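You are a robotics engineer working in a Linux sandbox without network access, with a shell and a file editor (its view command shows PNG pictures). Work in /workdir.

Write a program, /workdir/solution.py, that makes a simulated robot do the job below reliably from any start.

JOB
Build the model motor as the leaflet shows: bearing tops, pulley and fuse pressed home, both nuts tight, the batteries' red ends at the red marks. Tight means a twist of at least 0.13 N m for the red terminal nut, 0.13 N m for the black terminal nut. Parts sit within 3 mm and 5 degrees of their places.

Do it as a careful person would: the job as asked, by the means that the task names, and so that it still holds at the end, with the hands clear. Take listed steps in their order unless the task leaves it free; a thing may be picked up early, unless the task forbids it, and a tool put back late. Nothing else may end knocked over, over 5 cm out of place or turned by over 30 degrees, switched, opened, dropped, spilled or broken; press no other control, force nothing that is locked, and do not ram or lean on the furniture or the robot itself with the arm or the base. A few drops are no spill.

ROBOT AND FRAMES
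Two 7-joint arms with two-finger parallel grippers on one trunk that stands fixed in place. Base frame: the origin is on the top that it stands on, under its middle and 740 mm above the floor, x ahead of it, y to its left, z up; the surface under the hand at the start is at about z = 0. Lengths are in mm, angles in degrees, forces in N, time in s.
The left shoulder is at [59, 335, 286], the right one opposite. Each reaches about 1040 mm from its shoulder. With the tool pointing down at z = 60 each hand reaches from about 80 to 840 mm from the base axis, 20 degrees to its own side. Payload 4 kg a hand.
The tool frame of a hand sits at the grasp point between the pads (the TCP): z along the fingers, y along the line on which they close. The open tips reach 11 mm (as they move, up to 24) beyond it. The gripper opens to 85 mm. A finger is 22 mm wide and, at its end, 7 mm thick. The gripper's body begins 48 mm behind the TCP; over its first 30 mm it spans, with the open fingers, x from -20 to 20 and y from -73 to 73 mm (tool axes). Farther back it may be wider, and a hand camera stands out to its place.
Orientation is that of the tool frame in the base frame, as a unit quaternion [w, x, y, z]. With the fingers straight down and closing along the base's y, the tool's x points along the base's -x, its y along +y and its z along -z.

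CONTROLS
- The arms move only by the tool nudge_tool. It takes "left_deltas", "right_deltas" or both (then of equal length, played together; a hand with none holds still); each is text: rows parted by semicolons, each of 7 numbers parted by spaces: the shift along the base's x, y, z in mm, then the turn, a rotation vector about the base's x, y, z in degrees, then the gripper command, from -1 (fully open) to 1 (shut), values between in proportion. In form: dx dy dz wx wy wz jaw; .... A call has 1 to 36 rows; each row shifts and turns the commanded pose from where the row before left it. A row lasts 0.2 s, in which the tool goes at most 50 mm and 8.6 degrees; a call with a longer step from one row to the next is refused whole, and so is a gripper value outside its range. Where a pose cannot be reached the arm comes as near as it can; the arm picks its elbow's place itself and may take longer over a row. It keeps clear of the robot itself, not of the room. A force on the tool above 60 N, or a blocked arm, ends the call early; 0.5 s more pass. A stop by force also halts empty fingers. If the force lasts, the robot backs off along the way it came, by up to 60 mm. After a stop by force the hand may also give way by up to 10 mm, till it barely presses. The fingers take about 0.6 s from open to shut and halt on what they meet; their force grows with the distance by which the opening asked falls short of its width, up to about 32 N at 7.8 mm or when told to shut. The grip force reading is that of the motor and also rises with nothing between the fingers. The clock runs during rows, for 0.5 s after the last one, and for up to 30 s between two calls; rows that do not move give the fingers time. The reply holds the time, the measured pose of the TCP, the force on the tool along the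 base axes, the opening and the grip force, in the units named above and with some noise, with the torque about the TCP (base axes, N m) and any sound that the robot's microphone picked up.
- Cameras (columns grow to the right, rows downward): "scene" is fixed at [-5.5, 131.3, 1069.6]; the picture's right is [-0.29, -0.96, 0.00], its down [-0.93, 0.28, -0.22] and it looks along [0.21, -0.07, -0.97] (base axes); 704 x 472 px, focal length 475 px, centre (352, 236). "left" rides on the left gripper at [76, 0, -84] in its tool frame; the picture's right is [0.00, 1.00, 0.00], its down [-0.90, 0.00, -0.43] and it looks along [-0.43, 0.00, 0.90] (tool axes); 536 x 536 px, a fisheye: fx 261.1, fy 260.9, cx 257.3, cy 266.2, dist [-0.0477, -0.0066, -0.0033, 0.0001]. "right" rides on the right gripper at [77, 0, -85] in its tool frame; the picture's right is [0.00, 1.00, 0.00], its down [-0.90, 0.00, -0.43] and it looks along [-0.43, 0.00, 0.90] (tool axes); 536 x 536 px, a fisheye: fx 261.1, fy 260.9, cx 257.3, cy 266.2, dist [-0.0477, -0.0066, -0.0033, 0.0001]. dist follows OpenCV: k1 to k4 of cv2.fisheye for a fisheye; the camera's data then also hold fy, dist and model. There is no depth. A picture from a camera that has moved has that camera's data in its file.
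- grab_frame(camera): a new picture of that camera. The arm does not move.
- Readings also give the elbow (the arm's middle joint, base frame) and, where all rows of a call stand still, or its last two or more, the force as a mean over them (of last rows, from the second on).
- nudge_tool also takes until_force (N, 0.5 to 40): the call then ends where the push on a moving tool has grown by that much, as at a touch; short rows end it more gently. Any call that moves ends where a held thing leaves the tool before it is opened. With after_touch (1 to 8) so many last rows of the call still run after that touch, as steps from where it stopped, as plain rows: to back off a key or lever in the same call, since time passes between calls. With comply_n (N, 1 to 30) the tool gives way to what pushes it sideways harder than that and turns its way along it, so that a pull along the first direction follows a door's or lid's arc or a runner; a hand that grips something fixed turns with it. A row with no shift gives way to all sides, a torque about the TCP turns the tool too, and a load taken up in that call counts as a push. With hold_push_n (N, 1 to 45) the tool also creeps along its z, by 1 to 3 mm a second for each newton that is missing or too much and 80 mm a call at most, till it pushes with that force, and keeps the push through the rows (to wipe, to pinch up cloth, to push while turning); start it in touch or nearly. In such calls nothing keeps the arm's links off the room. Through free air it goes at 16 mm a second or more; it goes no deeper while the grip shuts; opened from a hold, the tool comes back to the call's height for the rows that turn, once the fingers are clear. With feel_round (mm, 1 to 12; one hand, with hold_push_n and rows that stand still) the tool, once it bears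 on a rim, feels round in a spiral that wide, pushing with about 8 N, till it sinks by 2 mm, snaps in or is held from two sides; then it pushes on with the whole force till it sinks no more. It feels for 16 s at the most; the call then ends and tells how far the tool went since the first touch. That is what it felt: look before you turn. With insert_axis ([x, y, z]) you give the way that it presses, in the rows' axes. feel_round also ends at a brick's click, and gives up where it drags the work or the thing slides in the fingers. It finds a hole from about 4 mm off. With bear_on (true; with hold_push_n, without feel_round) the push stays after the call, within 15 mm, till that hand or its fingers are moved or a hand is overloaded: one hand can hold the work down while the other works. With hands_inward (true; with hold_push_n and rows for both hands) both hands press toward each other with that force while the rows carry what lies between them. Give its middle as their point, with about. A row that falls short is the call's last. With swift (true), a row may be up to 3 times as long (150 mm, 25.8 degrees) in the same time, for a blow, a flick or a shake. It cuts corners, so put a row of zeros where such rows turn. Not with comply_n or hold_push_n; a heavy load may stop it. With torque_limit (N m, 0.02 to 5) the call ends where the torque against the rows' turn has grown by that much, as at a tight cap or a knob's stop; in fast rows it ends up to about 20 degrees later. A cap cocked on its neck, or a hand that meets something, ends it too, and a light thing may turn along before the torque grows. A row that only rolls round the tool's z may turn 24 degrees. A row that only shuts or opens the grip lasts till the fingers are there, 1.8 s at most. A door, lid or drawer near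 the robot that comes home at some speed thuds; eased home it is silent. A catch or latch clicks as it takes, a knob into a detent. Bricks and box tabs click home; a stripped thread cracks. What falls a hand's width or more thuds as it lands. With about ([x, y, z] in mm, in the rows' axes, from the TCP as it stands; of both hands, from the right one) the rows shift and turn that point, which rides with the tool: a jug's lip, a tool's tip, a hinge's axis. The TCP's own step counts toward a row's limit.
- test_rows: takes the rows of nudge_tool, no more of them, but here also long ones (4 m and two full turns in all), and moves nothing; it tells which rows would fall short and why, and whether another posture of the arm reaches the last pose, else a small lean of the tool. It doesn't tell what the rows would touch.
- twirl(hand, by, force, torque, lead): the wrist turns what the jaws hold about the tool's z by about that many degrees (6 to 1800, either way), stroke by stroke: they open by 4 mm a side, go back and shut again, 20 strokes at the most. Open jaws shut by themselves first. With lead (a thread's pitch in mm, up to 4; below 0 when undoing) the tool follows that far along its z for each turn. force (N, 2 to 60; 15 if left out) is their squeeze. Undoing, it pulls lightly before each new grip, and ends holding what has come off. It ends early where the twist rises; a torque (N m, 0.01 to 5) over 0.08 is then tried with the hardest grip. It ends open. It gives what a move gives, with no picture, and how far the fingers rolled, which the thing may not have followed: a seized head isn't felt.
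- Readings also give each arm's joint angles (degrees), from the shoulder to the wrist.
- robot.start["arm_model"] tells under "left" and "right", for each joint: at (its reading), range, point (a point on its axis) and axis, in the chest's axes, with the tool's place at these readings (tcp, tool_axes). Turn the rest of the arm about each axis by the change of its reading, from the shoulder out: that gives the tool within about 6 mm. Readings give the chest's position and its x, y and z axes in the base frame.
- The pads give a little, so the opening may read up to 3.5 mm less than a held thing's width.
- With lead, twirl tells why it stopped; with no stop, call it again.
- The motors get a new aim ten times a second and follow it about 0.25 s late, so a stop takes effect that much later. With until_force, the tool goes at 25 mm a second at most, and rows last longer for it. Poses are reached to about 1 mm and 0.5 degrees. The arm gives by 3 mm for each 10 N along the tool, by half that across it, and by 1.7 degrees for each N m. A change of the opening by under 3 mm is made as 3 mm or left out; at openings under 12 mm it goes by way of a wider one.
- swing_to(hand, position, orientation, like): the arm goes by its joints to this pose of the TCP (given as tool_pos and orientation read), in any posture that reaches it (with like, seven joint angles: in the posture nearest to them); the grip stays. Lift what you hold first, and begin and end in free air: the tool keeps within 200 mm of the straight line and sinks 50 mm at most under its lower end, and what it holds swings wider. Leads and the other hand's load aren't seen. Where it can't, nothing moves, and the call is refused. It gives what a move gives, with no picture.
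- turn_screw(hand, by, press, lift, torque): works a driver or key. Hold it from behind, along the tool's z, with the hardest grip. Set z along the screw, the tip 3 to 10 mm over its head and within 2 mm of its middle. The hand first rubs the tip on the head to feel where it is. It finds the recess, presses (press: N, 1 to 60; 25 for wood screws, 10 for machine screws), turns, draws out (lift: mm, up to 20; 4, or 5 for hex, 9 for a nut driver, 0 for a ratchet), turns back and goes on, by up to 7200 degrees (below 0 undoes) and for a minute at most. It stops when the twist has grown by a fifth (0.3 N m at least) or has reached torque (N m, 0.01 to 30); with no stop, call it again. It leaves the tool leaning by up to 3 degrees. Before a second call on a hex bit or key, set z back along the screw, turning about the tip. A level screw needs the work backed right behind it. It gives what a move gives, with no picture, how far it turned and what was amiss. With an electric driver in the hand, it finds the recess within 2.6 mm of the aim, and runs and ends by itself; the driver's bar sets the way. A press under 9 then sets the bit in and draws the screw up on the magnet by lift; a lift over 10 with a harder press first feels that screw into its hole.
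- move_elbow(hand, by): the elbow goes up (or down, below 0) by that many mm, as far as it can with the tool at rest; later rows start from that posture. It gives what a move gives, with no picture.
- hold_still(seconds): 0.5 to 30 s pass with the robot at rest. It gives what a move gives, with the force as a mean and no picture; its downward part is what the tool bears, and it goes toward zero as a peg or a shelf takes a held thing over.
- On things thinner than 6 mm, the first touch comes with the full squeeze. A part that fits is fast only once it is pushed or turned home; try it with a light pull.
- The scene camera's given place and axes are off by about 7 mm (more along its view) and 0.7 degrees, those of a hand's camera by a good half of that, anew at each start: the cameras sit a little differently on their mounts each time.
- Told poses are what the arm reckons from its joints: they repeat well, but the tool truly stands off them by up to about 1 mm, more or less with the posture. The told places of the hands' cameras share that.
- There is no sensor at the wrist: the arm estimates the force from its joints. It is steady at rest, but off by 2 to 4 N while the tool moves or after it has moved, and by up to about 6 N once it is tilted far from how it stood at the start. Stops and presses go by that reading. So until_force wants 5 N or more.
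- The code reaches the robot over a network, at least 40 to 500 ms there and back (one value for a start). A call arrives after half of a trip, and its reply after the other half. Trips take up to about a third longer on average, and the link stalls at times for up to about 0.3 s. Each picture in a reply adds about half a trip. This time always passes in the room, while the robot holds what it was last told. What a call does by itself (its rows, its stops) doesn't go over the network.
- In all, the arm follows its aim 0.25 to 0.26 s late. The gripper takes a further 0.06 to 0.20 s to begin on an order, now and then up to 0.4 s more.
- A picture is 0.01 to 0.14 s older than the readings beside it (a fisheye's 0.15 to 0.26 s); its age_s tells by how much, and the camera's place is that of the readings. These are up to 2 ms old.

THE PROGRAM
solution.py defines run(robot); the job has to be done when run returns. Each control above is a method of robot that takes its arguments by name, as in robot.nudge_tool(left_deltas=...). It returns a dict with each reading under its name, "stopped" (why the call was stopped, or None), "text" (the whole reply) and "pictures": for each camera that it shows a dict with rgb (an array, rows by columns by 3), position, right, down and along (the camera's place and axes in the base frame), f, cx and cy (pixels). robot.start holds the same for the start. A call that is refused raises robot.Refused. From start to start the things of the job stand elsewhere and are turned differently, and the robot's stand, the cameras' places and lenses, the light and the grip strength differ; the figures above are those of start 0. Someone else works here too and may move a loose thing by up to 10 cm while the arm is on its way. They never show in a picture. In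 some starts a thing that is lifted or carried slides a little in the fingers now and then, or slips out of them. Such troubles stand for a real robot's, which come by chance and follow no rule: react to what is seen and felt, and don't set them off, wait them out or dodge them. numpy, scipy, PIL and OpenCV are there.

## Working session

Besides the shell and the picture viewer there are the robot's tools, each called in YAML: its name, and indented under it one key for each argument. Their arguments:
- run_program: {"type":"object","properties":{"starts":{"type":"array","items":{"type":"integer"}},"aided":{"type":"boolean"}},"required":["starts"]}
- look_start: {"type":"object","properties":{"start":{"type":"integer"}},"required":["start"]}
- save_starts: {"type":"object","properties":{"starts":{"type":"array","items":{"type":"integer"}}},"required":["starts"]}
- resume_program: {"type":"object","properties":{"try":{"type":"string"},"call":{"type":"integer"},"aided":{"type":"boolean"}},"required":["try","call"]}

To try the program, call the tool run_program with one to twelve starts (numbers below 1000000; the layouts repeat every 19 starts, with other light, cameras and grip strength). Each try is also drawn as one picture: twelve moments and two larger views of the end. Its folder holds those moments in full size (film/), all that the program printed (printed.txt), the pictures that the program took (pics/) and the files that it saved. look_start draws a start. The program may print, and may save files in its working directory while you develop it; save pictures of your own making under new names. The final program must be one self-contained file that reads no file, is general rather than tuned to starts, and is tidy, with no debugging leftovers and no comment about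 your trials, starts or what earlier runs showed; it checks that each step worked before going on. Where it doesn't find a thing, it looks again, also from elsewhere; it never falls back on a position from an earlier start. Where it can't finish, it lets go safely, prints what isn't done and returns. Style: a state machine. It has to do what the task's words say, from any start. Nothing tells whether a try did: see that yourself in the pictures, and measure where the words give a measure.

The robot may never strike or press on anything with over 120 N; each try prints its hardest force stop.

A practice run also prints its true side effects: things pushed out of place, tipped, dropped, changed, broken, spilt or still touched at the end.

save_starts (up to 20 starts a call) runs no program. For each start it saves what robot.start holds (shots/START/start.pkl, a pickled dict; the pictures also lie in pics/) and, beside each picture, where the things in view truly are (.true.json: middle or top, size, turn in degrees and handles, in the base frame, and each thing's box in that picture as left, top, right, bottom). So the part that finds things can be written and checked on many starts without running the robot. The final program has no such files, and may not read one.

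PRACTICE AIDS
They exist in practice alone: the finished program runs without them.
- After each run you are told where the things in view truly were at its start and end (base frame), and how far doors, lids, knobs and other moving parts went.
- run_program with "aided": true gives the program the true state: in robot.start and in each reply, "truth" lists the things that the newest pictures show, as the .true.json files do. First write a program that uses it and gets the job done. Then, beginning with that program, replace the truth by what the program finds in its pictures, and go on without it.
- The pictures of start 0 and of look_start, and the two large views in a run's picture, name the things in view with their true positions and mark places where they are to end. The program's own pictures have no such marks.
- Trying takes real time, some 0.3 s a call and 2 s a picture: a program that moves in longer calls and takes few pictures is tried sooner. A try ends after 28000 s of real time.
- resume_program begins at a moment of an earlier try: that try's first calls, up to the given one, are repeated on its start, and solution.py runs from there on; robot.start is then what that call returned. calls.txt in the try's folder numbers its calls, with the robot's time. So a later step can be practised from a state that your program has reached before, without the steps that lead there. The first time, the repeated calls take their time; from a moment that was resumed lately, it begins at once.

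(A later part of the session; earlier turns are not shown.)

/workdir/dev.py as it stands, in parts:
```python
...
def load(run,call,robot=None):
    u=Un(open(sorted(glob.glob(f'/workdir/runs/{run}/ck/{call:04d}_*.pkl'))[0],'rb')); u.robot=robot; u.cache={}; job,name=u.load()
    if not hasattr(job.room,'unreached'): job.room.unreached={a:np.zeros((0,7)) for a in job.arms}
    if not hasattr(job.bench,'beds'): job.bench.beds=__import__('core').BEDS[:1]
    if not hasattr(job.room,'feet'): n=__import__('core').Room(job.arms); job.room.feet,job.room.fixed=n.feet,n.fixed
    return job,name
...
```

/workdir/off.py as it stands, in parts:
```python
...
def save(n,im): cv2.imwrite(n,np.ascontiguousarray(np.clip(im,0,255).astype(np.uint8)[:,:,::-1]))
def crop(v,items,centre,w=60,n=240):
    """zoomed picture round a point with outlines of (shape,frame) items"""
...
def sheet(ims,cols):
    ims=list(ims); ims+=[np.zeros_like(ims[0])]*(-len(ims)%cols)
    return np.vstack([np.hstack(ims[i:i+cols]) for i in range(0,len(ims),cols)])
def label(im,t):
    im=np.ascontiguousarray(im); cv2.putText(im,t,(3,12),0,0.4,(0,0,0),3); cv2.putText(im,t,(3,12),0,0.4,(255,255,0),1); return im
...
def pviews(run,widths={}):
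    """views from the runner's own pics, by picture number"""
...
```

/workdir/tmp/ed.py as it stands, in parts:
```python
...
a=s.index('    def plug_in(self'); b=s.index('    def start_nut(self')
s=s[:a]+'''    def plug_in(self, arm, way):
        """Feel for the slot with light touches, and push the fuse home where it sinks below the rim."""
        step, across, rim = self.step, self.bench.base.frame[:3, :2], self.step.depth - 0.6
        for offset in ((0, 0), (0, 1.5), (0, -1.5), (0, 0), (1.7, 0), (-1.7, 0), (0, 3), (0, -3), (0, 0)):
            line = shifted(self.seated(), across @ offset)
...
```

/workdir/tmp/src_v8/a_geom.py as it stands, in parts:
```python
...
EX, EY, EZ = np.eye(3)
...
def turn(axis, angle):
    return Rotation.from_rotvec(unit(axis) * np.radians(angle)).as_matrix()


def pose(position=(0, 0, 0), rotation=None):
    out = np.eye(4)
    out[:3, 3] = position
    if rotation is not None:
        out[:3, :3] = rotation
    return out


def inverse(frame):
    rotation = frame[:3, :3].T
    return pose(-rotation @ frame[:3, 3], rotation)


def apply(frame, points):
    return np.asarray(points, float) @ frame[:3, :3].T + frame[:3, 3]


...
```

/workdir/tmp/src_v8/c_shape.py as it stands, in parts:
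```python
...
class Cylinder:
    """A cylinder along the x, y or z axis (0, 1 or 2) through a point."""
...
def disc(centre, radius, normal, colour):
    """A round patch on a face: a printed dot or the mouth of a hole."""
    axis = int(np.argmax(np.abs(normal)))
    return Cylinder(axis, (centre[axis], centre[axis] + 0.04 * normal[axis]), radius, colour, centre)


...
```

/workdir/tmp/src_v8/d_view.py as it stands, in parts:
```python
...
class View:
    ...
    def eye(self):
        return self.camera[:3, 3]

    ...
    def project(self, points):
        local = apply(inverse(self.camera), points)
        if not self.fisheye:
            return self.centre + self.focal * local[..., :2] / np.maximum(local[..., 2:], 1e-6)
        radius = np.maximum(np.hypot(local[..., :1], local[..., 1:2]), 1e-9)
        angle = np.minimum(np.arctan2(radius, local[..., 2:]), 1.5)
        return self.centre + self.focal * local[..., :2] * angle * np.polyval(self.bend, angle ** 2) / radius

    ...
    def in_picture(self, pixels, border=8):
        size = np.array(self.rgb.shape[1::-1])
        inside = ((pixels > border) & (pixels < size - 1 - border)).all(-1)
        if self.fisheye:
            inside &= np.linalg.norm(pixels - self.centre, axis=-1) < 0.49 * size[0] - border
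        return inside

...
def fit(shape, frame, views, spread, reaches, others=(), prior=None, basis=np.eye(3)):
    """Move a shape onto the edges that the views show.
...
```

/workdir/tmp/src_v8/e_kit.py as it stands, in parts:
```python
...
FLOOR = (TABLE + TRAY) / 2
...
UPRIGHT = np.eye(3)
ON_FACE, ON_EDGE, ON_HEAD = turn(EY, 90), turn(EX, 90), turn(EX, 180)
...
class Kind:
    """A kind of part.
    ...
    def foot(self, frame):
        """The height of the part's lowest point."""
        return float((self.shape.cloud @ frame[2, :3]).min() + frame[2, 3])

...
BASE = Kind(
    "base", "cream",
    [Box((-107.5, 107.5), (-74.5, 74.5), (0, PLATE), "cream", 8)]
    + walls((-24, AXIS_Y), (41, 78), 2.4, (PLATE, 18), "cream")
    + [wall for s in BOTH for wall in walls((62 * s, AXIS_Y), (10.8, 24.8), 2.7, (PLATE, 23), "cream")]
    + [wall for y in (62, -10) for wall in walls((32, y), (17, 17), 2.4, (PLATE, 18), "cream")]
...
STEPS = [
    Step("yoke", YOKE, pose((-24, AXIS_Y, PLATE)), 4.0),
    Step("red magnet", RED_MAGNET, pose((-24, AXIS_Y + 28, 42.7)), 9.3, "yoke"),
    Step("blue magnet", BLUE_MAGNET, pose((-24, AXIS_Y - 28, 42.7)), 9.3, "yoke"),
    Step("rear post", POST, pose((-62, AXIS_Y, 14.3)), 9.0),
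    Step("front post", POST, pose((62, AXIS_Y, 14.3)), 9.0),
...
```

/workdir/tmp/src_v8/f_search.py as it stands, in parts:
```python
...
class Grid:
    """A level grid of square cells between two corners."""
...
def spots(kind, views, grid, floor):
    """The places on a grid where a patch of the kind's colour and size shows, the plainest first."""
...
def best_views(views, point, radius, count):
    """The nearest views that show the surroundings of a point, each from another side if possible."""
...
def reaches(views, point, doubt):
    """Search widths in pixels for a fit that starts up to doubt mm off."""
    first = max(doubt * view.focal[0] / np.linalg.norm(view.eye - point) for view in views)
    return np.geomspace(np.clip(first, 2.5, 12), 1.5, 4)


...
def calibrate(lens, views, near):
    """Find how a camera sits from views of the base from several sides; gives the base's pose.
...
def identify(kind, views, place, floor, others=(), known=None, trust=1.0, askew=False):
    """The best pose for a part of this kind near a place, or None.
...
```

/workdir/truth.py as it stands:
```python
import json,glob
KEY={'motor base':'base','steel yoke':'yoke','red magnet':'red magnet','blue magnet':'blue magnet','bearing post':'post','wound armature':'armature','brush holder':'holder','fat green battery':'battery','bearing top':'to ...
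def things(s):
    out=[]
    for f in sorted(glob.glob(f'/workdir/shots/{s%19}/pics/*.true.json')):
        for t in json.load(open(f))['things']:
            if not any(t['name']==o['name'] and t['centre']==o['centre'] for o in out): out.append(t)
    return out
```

View /workdir/tmp/a.png

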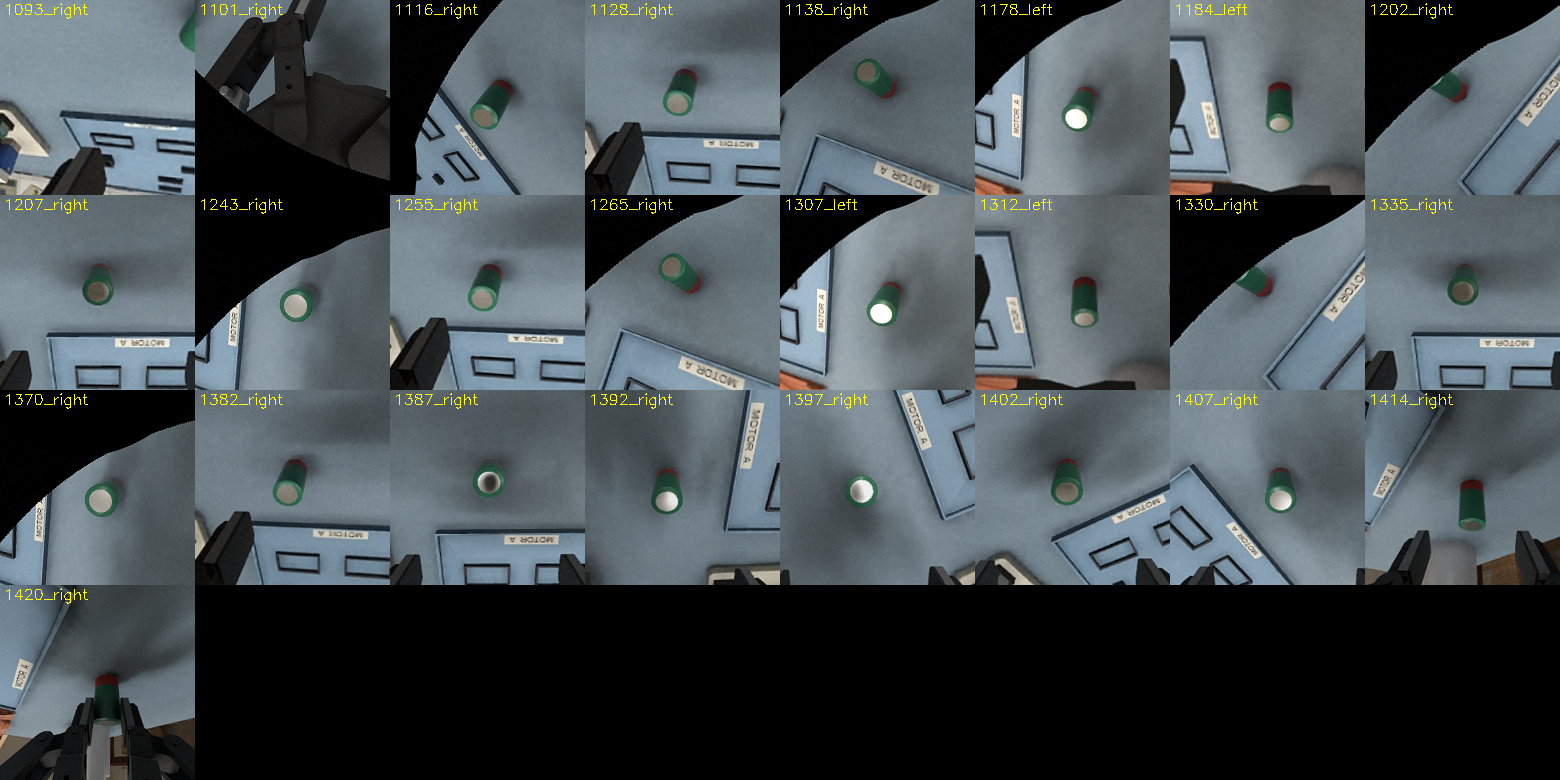

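```bash
cd /workdir && sed -n 1,100p src/e_kit.py; sed -n 1,225p src/c_shape.py
```

```text
# ---------------------------------------------------------------------------
# The kit: its parts, how they may lie and be held, and the steps of the leaflet
# ---------------------------------------------------------------------------

TABLE, TRAY, PLATE = 0.0, 5.0, 14.0
FLOOR = (TABLE + TRAY) / 2
AXIS_Y, AXIS_Z = 26.0, 57.7
BOTH = (-1, 1)

UPRIGHT = np.eye(3)
ON_FACE, ON_EDGE, ON_HEAD = turn(EY, 90), turn(EX, 90), turn(EX, 180)
HALF_TURNS = [UPRIGHT, turn(EZ, 180)]
FLIPS = HALF_TURNS + [turn(EX, 180), turn(EY, 180)]


# The pads close along one axis on the box between the x, y and z bounds, all taken in the axes of basis;
# toll is an extra cost for a grip that hides the part from the hand's camera.
Grip = namedtuple("Grip", "axis x y z basis toll", defaults=(UPRIGHT, 0.0))


class Kind:
    """A kind of part.

    grips: the places where the pads may close on it; rests: the ways in which it may lie;
    alike: turns about its middle that leave it the same; round_axis: the axis about which any turn
    leaves it the same; stands: the rests in which it may be set down to be taken from above;
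    rigour: over 1 for a kind that is easily confused with other things, as a bearing top is with a label."""

    def __init__(self, name, colour, solids, grips, rests, alike=(UPRIGHT,), round_axis=None, spacing=1.2,
                 stands=(UPRIGHT,), rigour=1.0):
        self.name, self.colour, self.shape, self.rigour = name, colour, Shape(solids, spacing), rigour
        self.grips = [Grip(*grip) for grip in grips]
        self.rests, self.round_axis, self.stands = rests, round_axis, list(stands)
        self.waist = min(min(self.shape.high - self.shape.low) / 2, 16)
        middle = pose(self.shape.middle)
        self.alike = [middle @ pose(rotation=r) @ inverse(middle) for r in alike]

    @cached_property
    def lies(self):
        """For each rest, frames turned all ways about the vertical, the coloured faces over the origin."""
        step = min(np.degrees(3 * self.shape.spacing / self.shape.radius), 10)
        anchor = self.shape.skin[0][self.shape.skin[2] == self.colour].mean(0)
        lies = []
        for rest in self.rests:
            first = self.resting(rest, (0, 0, 0))
            first = shifted(first, -apply(first, anchor) * (1, 1, 0))
            same = [gap(self.nearest(pose(rotation=turn(EZ, a)) @ first, first), first)[1] < 1 for a in (90, 180)]
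            span = 1 if same[0] else 180 if same[1] else 360
            lies.append([pose(rotation=turn(EZ, yaw)) @ first for yaw in ticks(0, span, step)])
        return lies

    def spins(self, frame):
        """The frame turned about the part's round axis, if it has one; a lying part keeps y near level."""
        if self.round_axis is None:
            return [frame]
        axis, angles = frame[:3, :3] @ self.round_axis, range(0, 360, 15)
        if abs(axis[2]) < 0.9:
            frame = self.spun(frame, np.cross(EZ, axis))
            angles = [a + b for a in (0, 180) for b in (0, 4, -4, 8, -8, 15, -15, 24, -24)]
        return [frame @ pose(rotation=turn(self.round_axis, angle)) for angle in angles]

    def variants(self, frame):
        """All frames that describe the part standing at this frame."""
        return [spin for a in self.alike for spin in self.spins(frame @ a)]

    def spun(self, frame, y):
        """The frame turned about the round axis till its y axis is nearest to y."""
        local = y @ frame[:3, :3]
        angle = np.degrees(np.arctan2(np.cross(EY, local) @ self.round_axis, local[1]))
        return frame @ pose(rotation=turn(self.round_axis, angle))

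    def nearest(self, frame, goal):
        """Of all frames that describe the part standing at frame, the one most like goal."""
        frames = [frame @ a for a in self.alike]
        if self.round_axis is not None:
            frames = [self.spun(f, goal[:3, 1]) for f in frames]
        return min(frames, key=lambda f: gap(f, goal)[1])

    def steadied(self, frame, most=12):
        """The frame with its lean taken out, or None if the part leans by more than most."""
        lean = frame[2, :3]
        if self.round_axis is not None and abs(lean @ self.round_axis) < 0.7:
            upward = unit(lean - self.round_axis * (lean @ self.round_axis))
        else:
            upward = np.round(0.7 * lean)
        if not upward.any() or slope(lean, upward) > most:
            return None
        middle = pose(self.shape.middle)
        return frame @ middle @ twist(np.r_[0, 0, 0, np.cross(upward, lean)]) @ inverse(middle)

    def foot(self, frame):
        """The height of the part's lowest point."""
        return float((self.shape.cloud @ frame[2, :3]).min() + frame[2, 3])

    def resting(self, rotation, position):
        """The frame of the part with its middle over a position and its lowest point on it."""
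        drop = self.foot(pose(rotation=rotation))
        return pose(np.array(position, float) - [*(rotation @ self.shape.middle)[:2], drop], rotation)


# ---------------------------------------------------------------------------
# Solid models: unions of boxes and cylinders, with their edges and skin
# ---------------------------------------------------------------------------

def ticks(low, high, spacing):
    count = max(1, int(round((high - low) / spacing)))
    return low + (np.arange(count) + 0.5) * (high - low) / count


class Box:
    """A box between the given x, y and z bounds; its upright edges may be rounded."""

    def __init__(self, x, y, z, colour, corner=0.0):
        self.low, self.high = np.sort(np.array([x, y, z], float), axis=1).T
        self.colour, self.corner = colour, corner

    def contains(self, points, margin=0.0):
        inside = ((points > self.low - margin) & (points < self.high + margin)).all(-1)
        if self.corner:
            out = np.maximum(self.low + self.corner - points, points - self.high + self.corner)
            inside &= np.linalg.norm(np.maximum(out[..., :2], 0), axis=-1) < self.corner + margin
        return inside

    def edges(self, spacing):
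        """Rows of (point, normal of one face, normal of the other)."""
        rows, eye, ends = [], np.eye(3), (self.low, self.high)
        for a in range(2 if self.corner else 3):
            b, c = (a + 1) % 3, (a + 2) % 3
            for i, j in np.ndindex(2, 2):
                for t in ticks(self.low[a] + self.corner, self.high[a] - self.corner, spacing):
                    rows.append([eye[a] * t + eye[b] * ends[i][b] + eye[c] * ends[j][c],
                                 eye[b] * (2 * i - 1), eye[c] * (2 * j - 1)])
        if self.corner:
            middle, half = (self.low + self.high) / 2, (self.high - self.low) / 2
            for angle in ticks(0, 2 * np.pi, np.pi / 4):
                out = np.array([np.cos(angle), np.sin(angle), 0])
                point = middle + np.sign(out) * (half - self.corner) + out * self.corner
                rows += [[point + EZ * half * side, out, EZ * side] for side in (-1, 1)]
        return rows

    def skin(self, spacing):
        """Rows of (point, normal)."""
        rows, eye = [], np.eye(3)
        for a in range(3):
            b, c = (a + 1) % 3, (a + 2) % 3
            for u in ticks(self.low[b], self.high[b], spacing):
                for v in ticks(self.low[c], self.high[c], spacing):
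                    rows += [[eye[a] * end[a] + eye[b] * u + eye[c] * v, eye[a] * side]
                             for end, side in ((self.low, -1), (self.high, 1))]
        return rows


class Cylinder:
    """A cylinder along the x, y or z axis (0, 1 or 2) through a point."""

    def __init__(self, axis, span, radius, colour, through=(0, 0, 0)):
        self.axis, self.radius, self.colour = axis, radius, colour
        self.across = [(axis + 1) % 3, (axis + 2) % 3]
        self.middle = np.array(through, float)
        self.middle[axis] = np.mean(span)
        half = np.full(3, float(radius))
        half[axis] = abs(span[1] - span[0]) / 2
        self.low, self.high = self.middle - half, self.middle + half

    def contains(self, points):
        radial = np.linalg.norm((points - self.middle)[..., self.across], axis=-1)
        along = points[..., self.axis]
        return (radial < self.radius) & (along > self.low[self.axis]) & (along < self.high[self.axis])

    def spokes(self, radius, spacing):
        angles = ticks(0, 2 * np.pi, min(spacing / radius, 0.8))
        out = np.zeros((len(angles), 3))
        out[:, self.across] = np.column_stack([np.cos(angles), np.sin(angles)])
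        return out

    def faces(self):
        axis = np.eye(3)[self.axis]
        return [(self.middle + axis * (self.high - self.middle) * side, axis * side) for side in (-1, 1)]

    def edges(self, spacing):
        return [[centre + out * self.radius, out, normal]
                for centre, normal in self.faces() for out in self.spokes(self.radius, spacing)]

    def skin(self, spacing):
        axis = np.eye(3)[self.axis]
        rows = [[self.middle + axis * (t - self.middle[self.axis]) + out * self.radius, out]
                for t in ticks(self.low[self.axis], self.high[self.axis], spacing)
                for out in self.spokes(self.radius, spacing)]
        return rows + [[centre + out * radius, normal] for centre, normal in self.faces()
                       for radius in ticks(0, self.radius, spacing)
                       for out in self.spokes(radius, spacing)]

    def flanks(self, eye, spacing):
        """Points and normals on the two lines where sight from the eye grazes the cylinder."""
        axis = np.eye(3)[self.axis]
        toward = (eye - self.middle) * (1 - axis)
        cosine = min(self.radius / max(np.linalg.norm(toward), 1e-6), 1.0)
        toward = unit(toward)
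        sideways = np.cross(axis, toward) * np.sqrt(1 - cosine ** 2)
        along = ticks(self.low[self.axis], self.high[self.axis], spacing) - self.middle[self.axis]
        normals = np.repeat([cosine * toward + sideways, cosine * toward - sideways], len(along), 0)
        return self.middle + np.tile(along, 2)[:, None] * axis + self.radius * normals, normals


def walls(centre, inner, thickness, z, colour):
    """The four walls round a rectangular pocket."""
    (x, y), a, b = centre, inner[0] / 2, inner[1] / 2
    t = thickness
    return ([Box((x + s * a, x + s * (a + t)), (y - b, y + b), z, colour) for s in (-1, 1)]
            + [Box((x - a - t, x + a + t), (y + s * b, y + s * (b + t)), z, colour) for s in (-1, 1)])


def disc(centre, radius, normal, colour):
    """A round patch on a face: a printed dot or the mouth of a hole."""
    axis = int(np.argmax(np.abs(normal)))
    return Cylinder(axis, (centre[axis], centre[axis] + 0.04 * normal[axis]), radius, colour, centre)


class Shape:
    """A union of solids, with sample points on its edges and on its skin."""

    def __init__(self, solids, spacing=2.0):
        self.solids, self.spacing = solids, spacing
        self.colours = np.array([s.colour for s in solids])
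        self.bounds = np.array([[s.low, s.high] for s in solids])
        self.low, self.high = self.bounds[:, 0].min(0), self.bounds[:, 1].max(0)
        self.middle = (self.low + self.high) / 2
        self.radius = float(np.linalg.norm(self.high - self.middle))

    def owner(self, points):
        """Index of the solid that holds each point, or -1."""
        found = np.full(points.shape[:-1], -1)
        for i, solid in enumerate(self.solids):
            found[solid.contains(points)] = i
        return found

    @cached_property
    def edges(self):
        """Points where the union has a crease or changes colour, tangents, and ways out."""
        rows = [s.edges(self.spacing) for s in self.solids]
        index = np.repeat(np.arange(len(rows)), [len(r) for r in rows])
        point, first, second = np.array(sum(rows, [])).transpose(1, 0, 2)
        a, b, c = (self.owner(point + 0.1 * side) for side in (first - second, second - first, first + second))
        convex = (a < 0) & (b < 0) & (c < 0)
        concave = (c >= 0) & ((a < 0) != (b < 0))
        seam = (c < 0) & ((a < 0) != (b < 0)) & (self.colours[np.maximum(a, b)] != self.colours[index])
        free = (first + second) * (c < 0)[:, None] + (first - second) * ((a < 0) * 1 - (b < 0))[:, None]
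        keep = convex | concave | seam
        return point[keep], np.cross(first, second)[keep], unit(free)[keep]

    @cached_property
    def skin(self):
        """Points on the surface, their normals and their colours."""
        rows = [s.skin(1.5 * self.spacing) for s in self.solids]
        point, normal = np.array(sum(rows, [])).transpose(1, 0, 2)
        under = self.owner(point - 0.01 * normal)
        keep = (self.owner(point + 0.01 * normal) < 0) & (under >= 0)
        return point[keep], normal[keep], self.colours[under[keep]]

    @cached_property
    def cloud(self):
        return np.vstack([self.edges[0], self.skin[0]])

    def entries(self, eye, way, margin=0.0):
        """For rays eye + t * way: the t at which each enters each solid (inf if it does not),
        and the axis of the flat face that it enters by (3 for a cylinder's side)."""
        way = np.where(np.abs(way) < 1e-9, 1e-9, way)
        near, far = [], []
        for k in range(3):
            a = (self.bounds[:, 0, k] - margin - eye[k]) / way[:, k, None]
            b = (self.bounds[:, 1, k] + margin - eye[k]) / way[:, k, None]
            near.append(np.minimum(a, b))
            far.append(np.maximum(a, b))
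        enter = np.maximum(np.maximum(near[0], near[1]), near[2])
        leave = np.minimum(np.minimum(far[0], far[1]), far[2])
        face = np.where(enter == near[0], 0, np.where(enter == near[1], 1, 2))
        for i, s in enumerate(self.solids):
            if isinstance(s, Cylinder):
                start, flat = (eye - s.middle)[s.across], way[:, s.across]
                square = (flat ** 2).sum(1)
                nearest = -(flat @ start) / square
                half = np.sqrt(np.maximum(nearest ** 2 - (start @ start - (s.radius + margin) ** 2) / square, 0))
                face[nearest - half > enter[:, i], i] = 3
                enter[:, i] = np.maximum(enter[:, i], nearest - half)
                leave[:, i] = np.minimum(leave[:, i], nearest + half)
            elif s.corner:
                inside = eye + way * (enter[:, i] + 0.3 * np.minimum(leave[:, i] - enter[:, i], 0.005))[:, None]
                middle = eye + way * ((enter[:, i] + leave[:, i]) / 2)[:, None]
                leave[~(s.contains(inside, margin) | s.contains(middle, margin)), i] = -1
        return np.where((enter < leave) & (leave > 0), enter, np.inf), face

    def hides(self, eye, points, margin=0.0):
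        """Which points are hidden from the eye by this shape, grown by a margin."""
        return self.entries(eye, points - eye, margin)[0].min(1) < 1

    def cast(self, eye, points):
        """Colour and normal of the surface seen in the direction of each point ('' for none)."""
        way = points - eye
        enter, face = self.entries(eye, way)
        rows, first = np.arange(len(way)), enter.argmin(1)
        enter, face = enter[rows, first], face[rows, first]
        hit = np.isfinite(enter)
        normal = -np.sign(way) * np.vstack([np.eye(3), np.zeros(3)])[face]
        for i, s in enumerate(self.solids):
            side = hit & (first == i) & (face == 3)
            if side.any():
                normal[side] = unit((eye + enter[side, None] * way[side] - s.middle) * (np.arange(3) != s.axis))
        return np.where(hit, self.colours[first], ""), normal

    def outline(self, eye):
        """The edge samples seen from the eye: points, tangents and directions across the edge."""
        point, tangent, free = ([v] for v in self.edges)
        for s in self.solids:
            if isinstance(s, Cylinder):
                flank, normal = s.flanks(eye, self.spacing)
                point.append(flank)
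                free.append(normal)
                tangent.append(np.tile(np.eye(3)[s.axis], (len(flank), 1)))
        point, free, tangent = map(np.concatenate, (point, free, tangent))
        seen = ~self.hides(eye, point + 0.1 * free)
        point, free, tangent = point[seen], free[seen], tangent[seen]
        across = unit(np.cross(tangent, point - eye))
        return point, tangent, across * np.where((across * free).sum(1) < 0, -1.0, 1.0)[:, None]
```

```bash
cd /workdir && cat >> off.py <<'EOF'
def calviews(run,base,last=90):
    """pviews with lenses calibrated on the early pictures of the base (x,y,yaw)"""
    V=pviews(run); B=pose((base[0],base[1],0),turn(EZ,base[2]))
    for cam in ('left','right'):
        vs=[v for n,v in V.items() if v.name==cam and n<last and np.linalg.norm(v.eye-B[:3,3])<260 and v.in_picture(v.project(B[None,:3,3]))[0]]
        print(cam,len(vs),calibrate(vs[0].lens,vs,B) is not None)
    return V
EOF
cat > tmp/b184.py <<'EOF'
from off import *
V=calviews('057_start184',(283,-87,-88))
def bat(rests,extra): return Kind("battery","green",[Cylinder(0,(-23.4,11.3),12.9,"green"),Cylinder(0,(11.3,23.4),12.9,"red"),Cylinder(0,(23.4,25.8),2.5,"metal")]+extra,[(1,(-23,23),(-13,13),(0,0))],rests,round_axis=EX,spacing=1.5)
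D=[disc((-23.4,0,0),9.7,-EX,"metal")]
K={'old':bat([UPRIGHT,ON_FACE.T],[]),'rest':bat([UPRIGHT,ON_FACE.T,ON_FACE],[]),'both':bat([UPRIGHT,ON_FACE.T,ON_FACE],D)}
g=Grid((-30,-1000),(640,760),3)
tiles=[]
for lo,hi in ((1110,1130),(1110,1145),(1110,1210),(1385,1393),(1400,1408)):
    vs=[v for n,v in V.items() if lo<=n<=hi]
    for name,k in K.items():
        sp=[p for p in spots(k,vs,g,FLOOR)]
        rank=[i for i,p in enumerate(sp) if np.hypot(*(p[:2]-(150,140)))<45]
        p=identify(k,vs,sp[rank[0]],FLOOR) if rank else None
        print(lo,hi,name,rank,[np.round(sp[i][:2]) for i in rank],p and (round(p.score,2),np.round(p.middle,1),np.round(p.frame[2,:3],2),round(k.foot(p.frame),1)))
    if p: tiles+=[crop(v,[(k.shape,p.frame)],p.middle,90,300) for v in best_views(vs,p.middle,20,2)]
save('/workdir/tmp/a.png',sheet(tiles,5))
EOF
./py tmp/b184.py
```

```text
left 5 True
right 5 True
1110 1130 old [1] [array([150., 146.])] (np.float64(0.31), array([161.5, 136.7,  15.2]), array([-0.03, -0.  ,  1.  ]), 1.8)
1110 1130 rest [1] [array([150., 146.])] (np.float64(0.64), array([145. , 143.3,  25.2]), array([-1.  ,  0.  ,  0.01]), 0.6)
1110 1130 both [1] [array([150., 146.])] (np.float64(0.65), array([145. , 143.3,  25.2]), array([-1.  ,  0.  ,  0.01]), 0.6)
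1110 1145 old [0] [array([150., 146.])] (np.float64(0.28), array([147. , 148.3,  16.6]), array([ 0.01, -0.  ,  1.  ]), 3.4)
1110 1145 rest [0] [array([150., 146.])] (np.float64(0.6), array([145.6, 143.5,  24.7]), array([-1.,  0.,  0.]), 0.1)
1110 1145 both [0] [array([150., 146.])] (np.float64(0.64), array([145.5, 143.5,  24.7]), array([-1.  ,  0.  ,  0.01]), 0.0)
1110 1210 old [0] [array([147., 146.])] (np.float64(0.25), array([160.8, 149.6,  16.1]), array([-0.01, -0.  ,  1.  ]), 2.9)
1110 1210 rest [0] [array([147., 146.])] (np.float64(0.6), array([145.2, 143.5,  24.9]), array([-1.  ,  0.01,  0.  ]), 0.3)
1110 1210 both [0] [array([147., 146.])] (np.float64(0.65), array([145.3, 143.5,  24.9]), array([-1.  ,  0.  ,  0.01]), 0.3)
1385 1393 old [1] [array([147., 143.])] (np.float64(0.14), array([157.2, 141.3,   9. ]), array([ 0.02, -0.  ,  1.  ]), -4.4)
1385 1393 rest [1] [array([147., 143.])] (np.float64(0.51), array([145.3, 142.8,  24.2]), array([-1., -0., -0.]), -0.4)
1385 1393 both [1] [array([147., 143.])] (np.float64(0.6), array([145.3, 142.8,  24.3]), array([-1., -0., -0.]), -0.4)
1400 1408 old [0] [array([147., 143.])] (np.float64(0.27), array([160.6, 134.2,  12. ]), array([-0.01, -0.  ,  1.  ]), -1.0)
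1400 1408 rest [0] [array([147., 143.])] (np.float64(0.55), array([145.3, 143. ,  24.5]), array([-1.,  0.,  0.]), -0.1)
1400 1408 both [0] [array([147., 143.])] (np.float64(0.61), array([145.3, 143.1,  24.6]), array([-1., -0., -0.]), -0.0)
```

View /workdir/tmp/a.png

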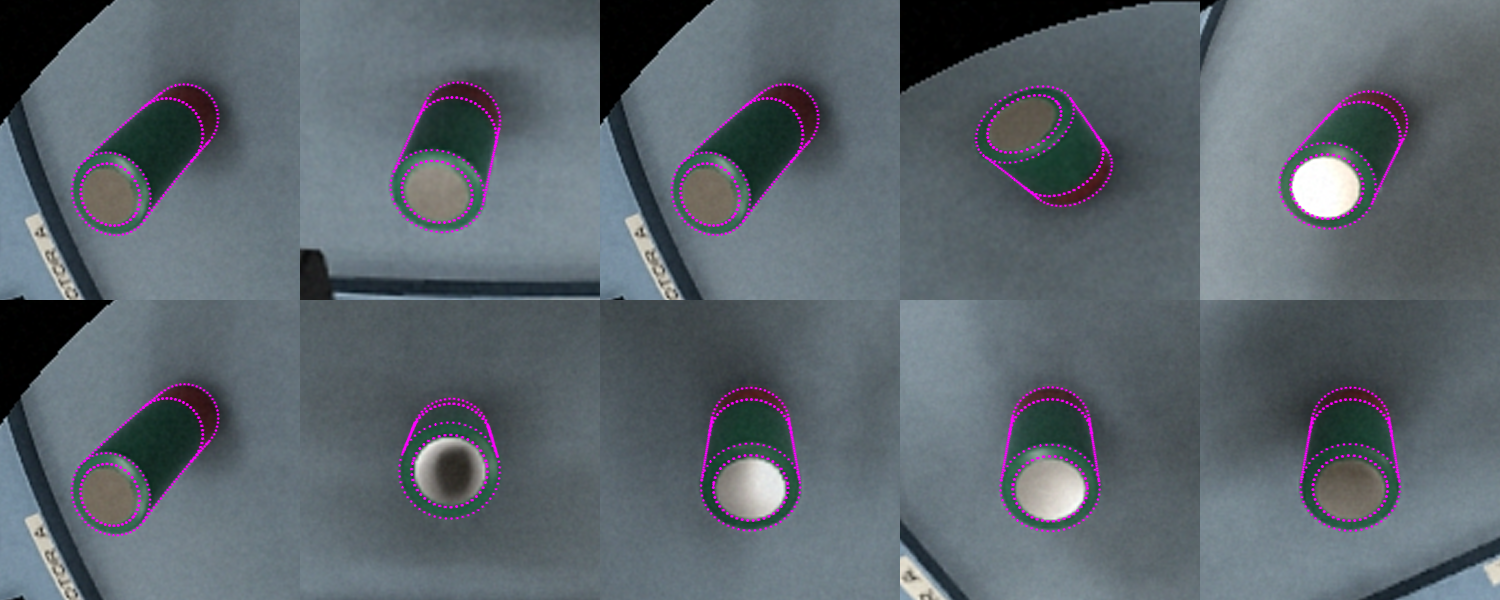

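```bash
cd /workdir && python - <<'EOF'
import json
d=json.load(open('shots/0/pics/000_scene.true.json')); print(d.keys()); print([t for t in d['things'] if 'batt' in t['name']]); print({k for t in d['things'] for k in t})
EOF
cat > tmp/cr.py <<'EOF'
from off import *
def ortho(v,B,z,x0=-105,x1=30,y0=-75,y1=-29,s=11):
    xs=np.arange(x0,x1,1/s); ys=np.arange(y1,y0,-1/s); P=np.dstack([*np.meshgrid(xs,ys),np.full((len(ys),len(xs)),z)])
    im=cv2.remap(v.rgb,v.project(apply(B,P)).astype(np.float32),None,cv2.INTER_CUBIC); im=np.ascontiguousarray((255*(im/255.)**0.6).astype(np.uint8))
    for cx in (-68,-6):
        for a,b in ((26.2,14),(28.6,16.4)):
            for sx in (-1,1):
                for sy in (-1,1): cv2.drawMarker(im,(int((cx+sx*a-x0)*s),int((y1+52-sy*b)*s)),(255,0,255),cv2.MARKER_CROSS,14,1)
    return im
V=calviews('057_start176',(282,55,-178)); ims=[]
B=pose((281,57,0),turn(EZ,-179.6))
ns=list(V)
for n in ns:
    v=V[n]; e=apply(inverse(B),v.eye)
    if n>900 and np.hypot(e[0]+40,e[1]+52)<110 and e[2]<240: print(n,np.round(e),end='; ')
import itertools
sel=[n for n in ns if n>900 and np.hypot(*(apply(inverse(B),V[n].eye)[:2]+(40,52)))<90 and V[n].eye[2]<240]
for n in [sel[0],sel[len(sel)//2]]+sel[-2:]:
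    v=V[n]; parts=[(x.kind.shape,B@x.seat,0.7) for x in STEPS[:14]]
    F=B
    for doubt,spread in ((5,(4,4,2,1,1,2)),(1.5,(2,2,2,1,1,1))): F=fit(BASE.shape,F,[v],spread,reaches([v],B[:3,3],doubt),parts).frame
    ims.append(label(ortho(v,F,22.6),f'{n} {np.round(apply(inverse(F),v.eye))}'))
save('/workdir/tmp/a.png',np.vstack(ims))
EOF
./py tmp/cr.py
```

```text
dict_keys(['time_s', 'things'])
[{'name': 'fat green battery', 'centre': [127.0, 194.0, 13.0], 'size': [50.0, 26.0, 26.0], 'yaw': -99.0, 'tilt': 0, 'foot_top_z': [0.0, 26.0], 'box': [298, 295, 321, 310]}, {'name': 'fat green battery', 'centre': [264.0, 236.0, 18.0], 'size': [50.0, 26.0, 26.0], 'yaw': -92.0, 'tilt': 0, 'foot_top_z': [5.0, 31.0], 'box': [264, 242, 287, 258]}]
{'name', 'box', 'tilt', 'size', 'centre', 'foot_top_z', 'yaw'}
left 5 True
right 5 True
926 [-22. -62. 233.]; 929 [-21. -63. 188.]; 946 [ 34. -84. 227.]; 1073 [-119.  -74.  164.]; 1081 [-146.  -48.  138.]; 1132 [  12. -134.  181.]; 1138 [   3. -132.  174.]; 1144 [   5. -124.  129.]; 1153 [-22. -54. 163.]; 1163 [-35. -53. 199.]; 1168 [ -68. -115.  188.]; 1196 [ 56. -61. 162.]; 1206 [ 27. -53. 199.]; 1211 [  -6. -115.  189.]; 1215 [ -1. -39. 231.]; 1221 [-79.   4. 219.]; 1224 [  3.  40. 231.]; 
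```

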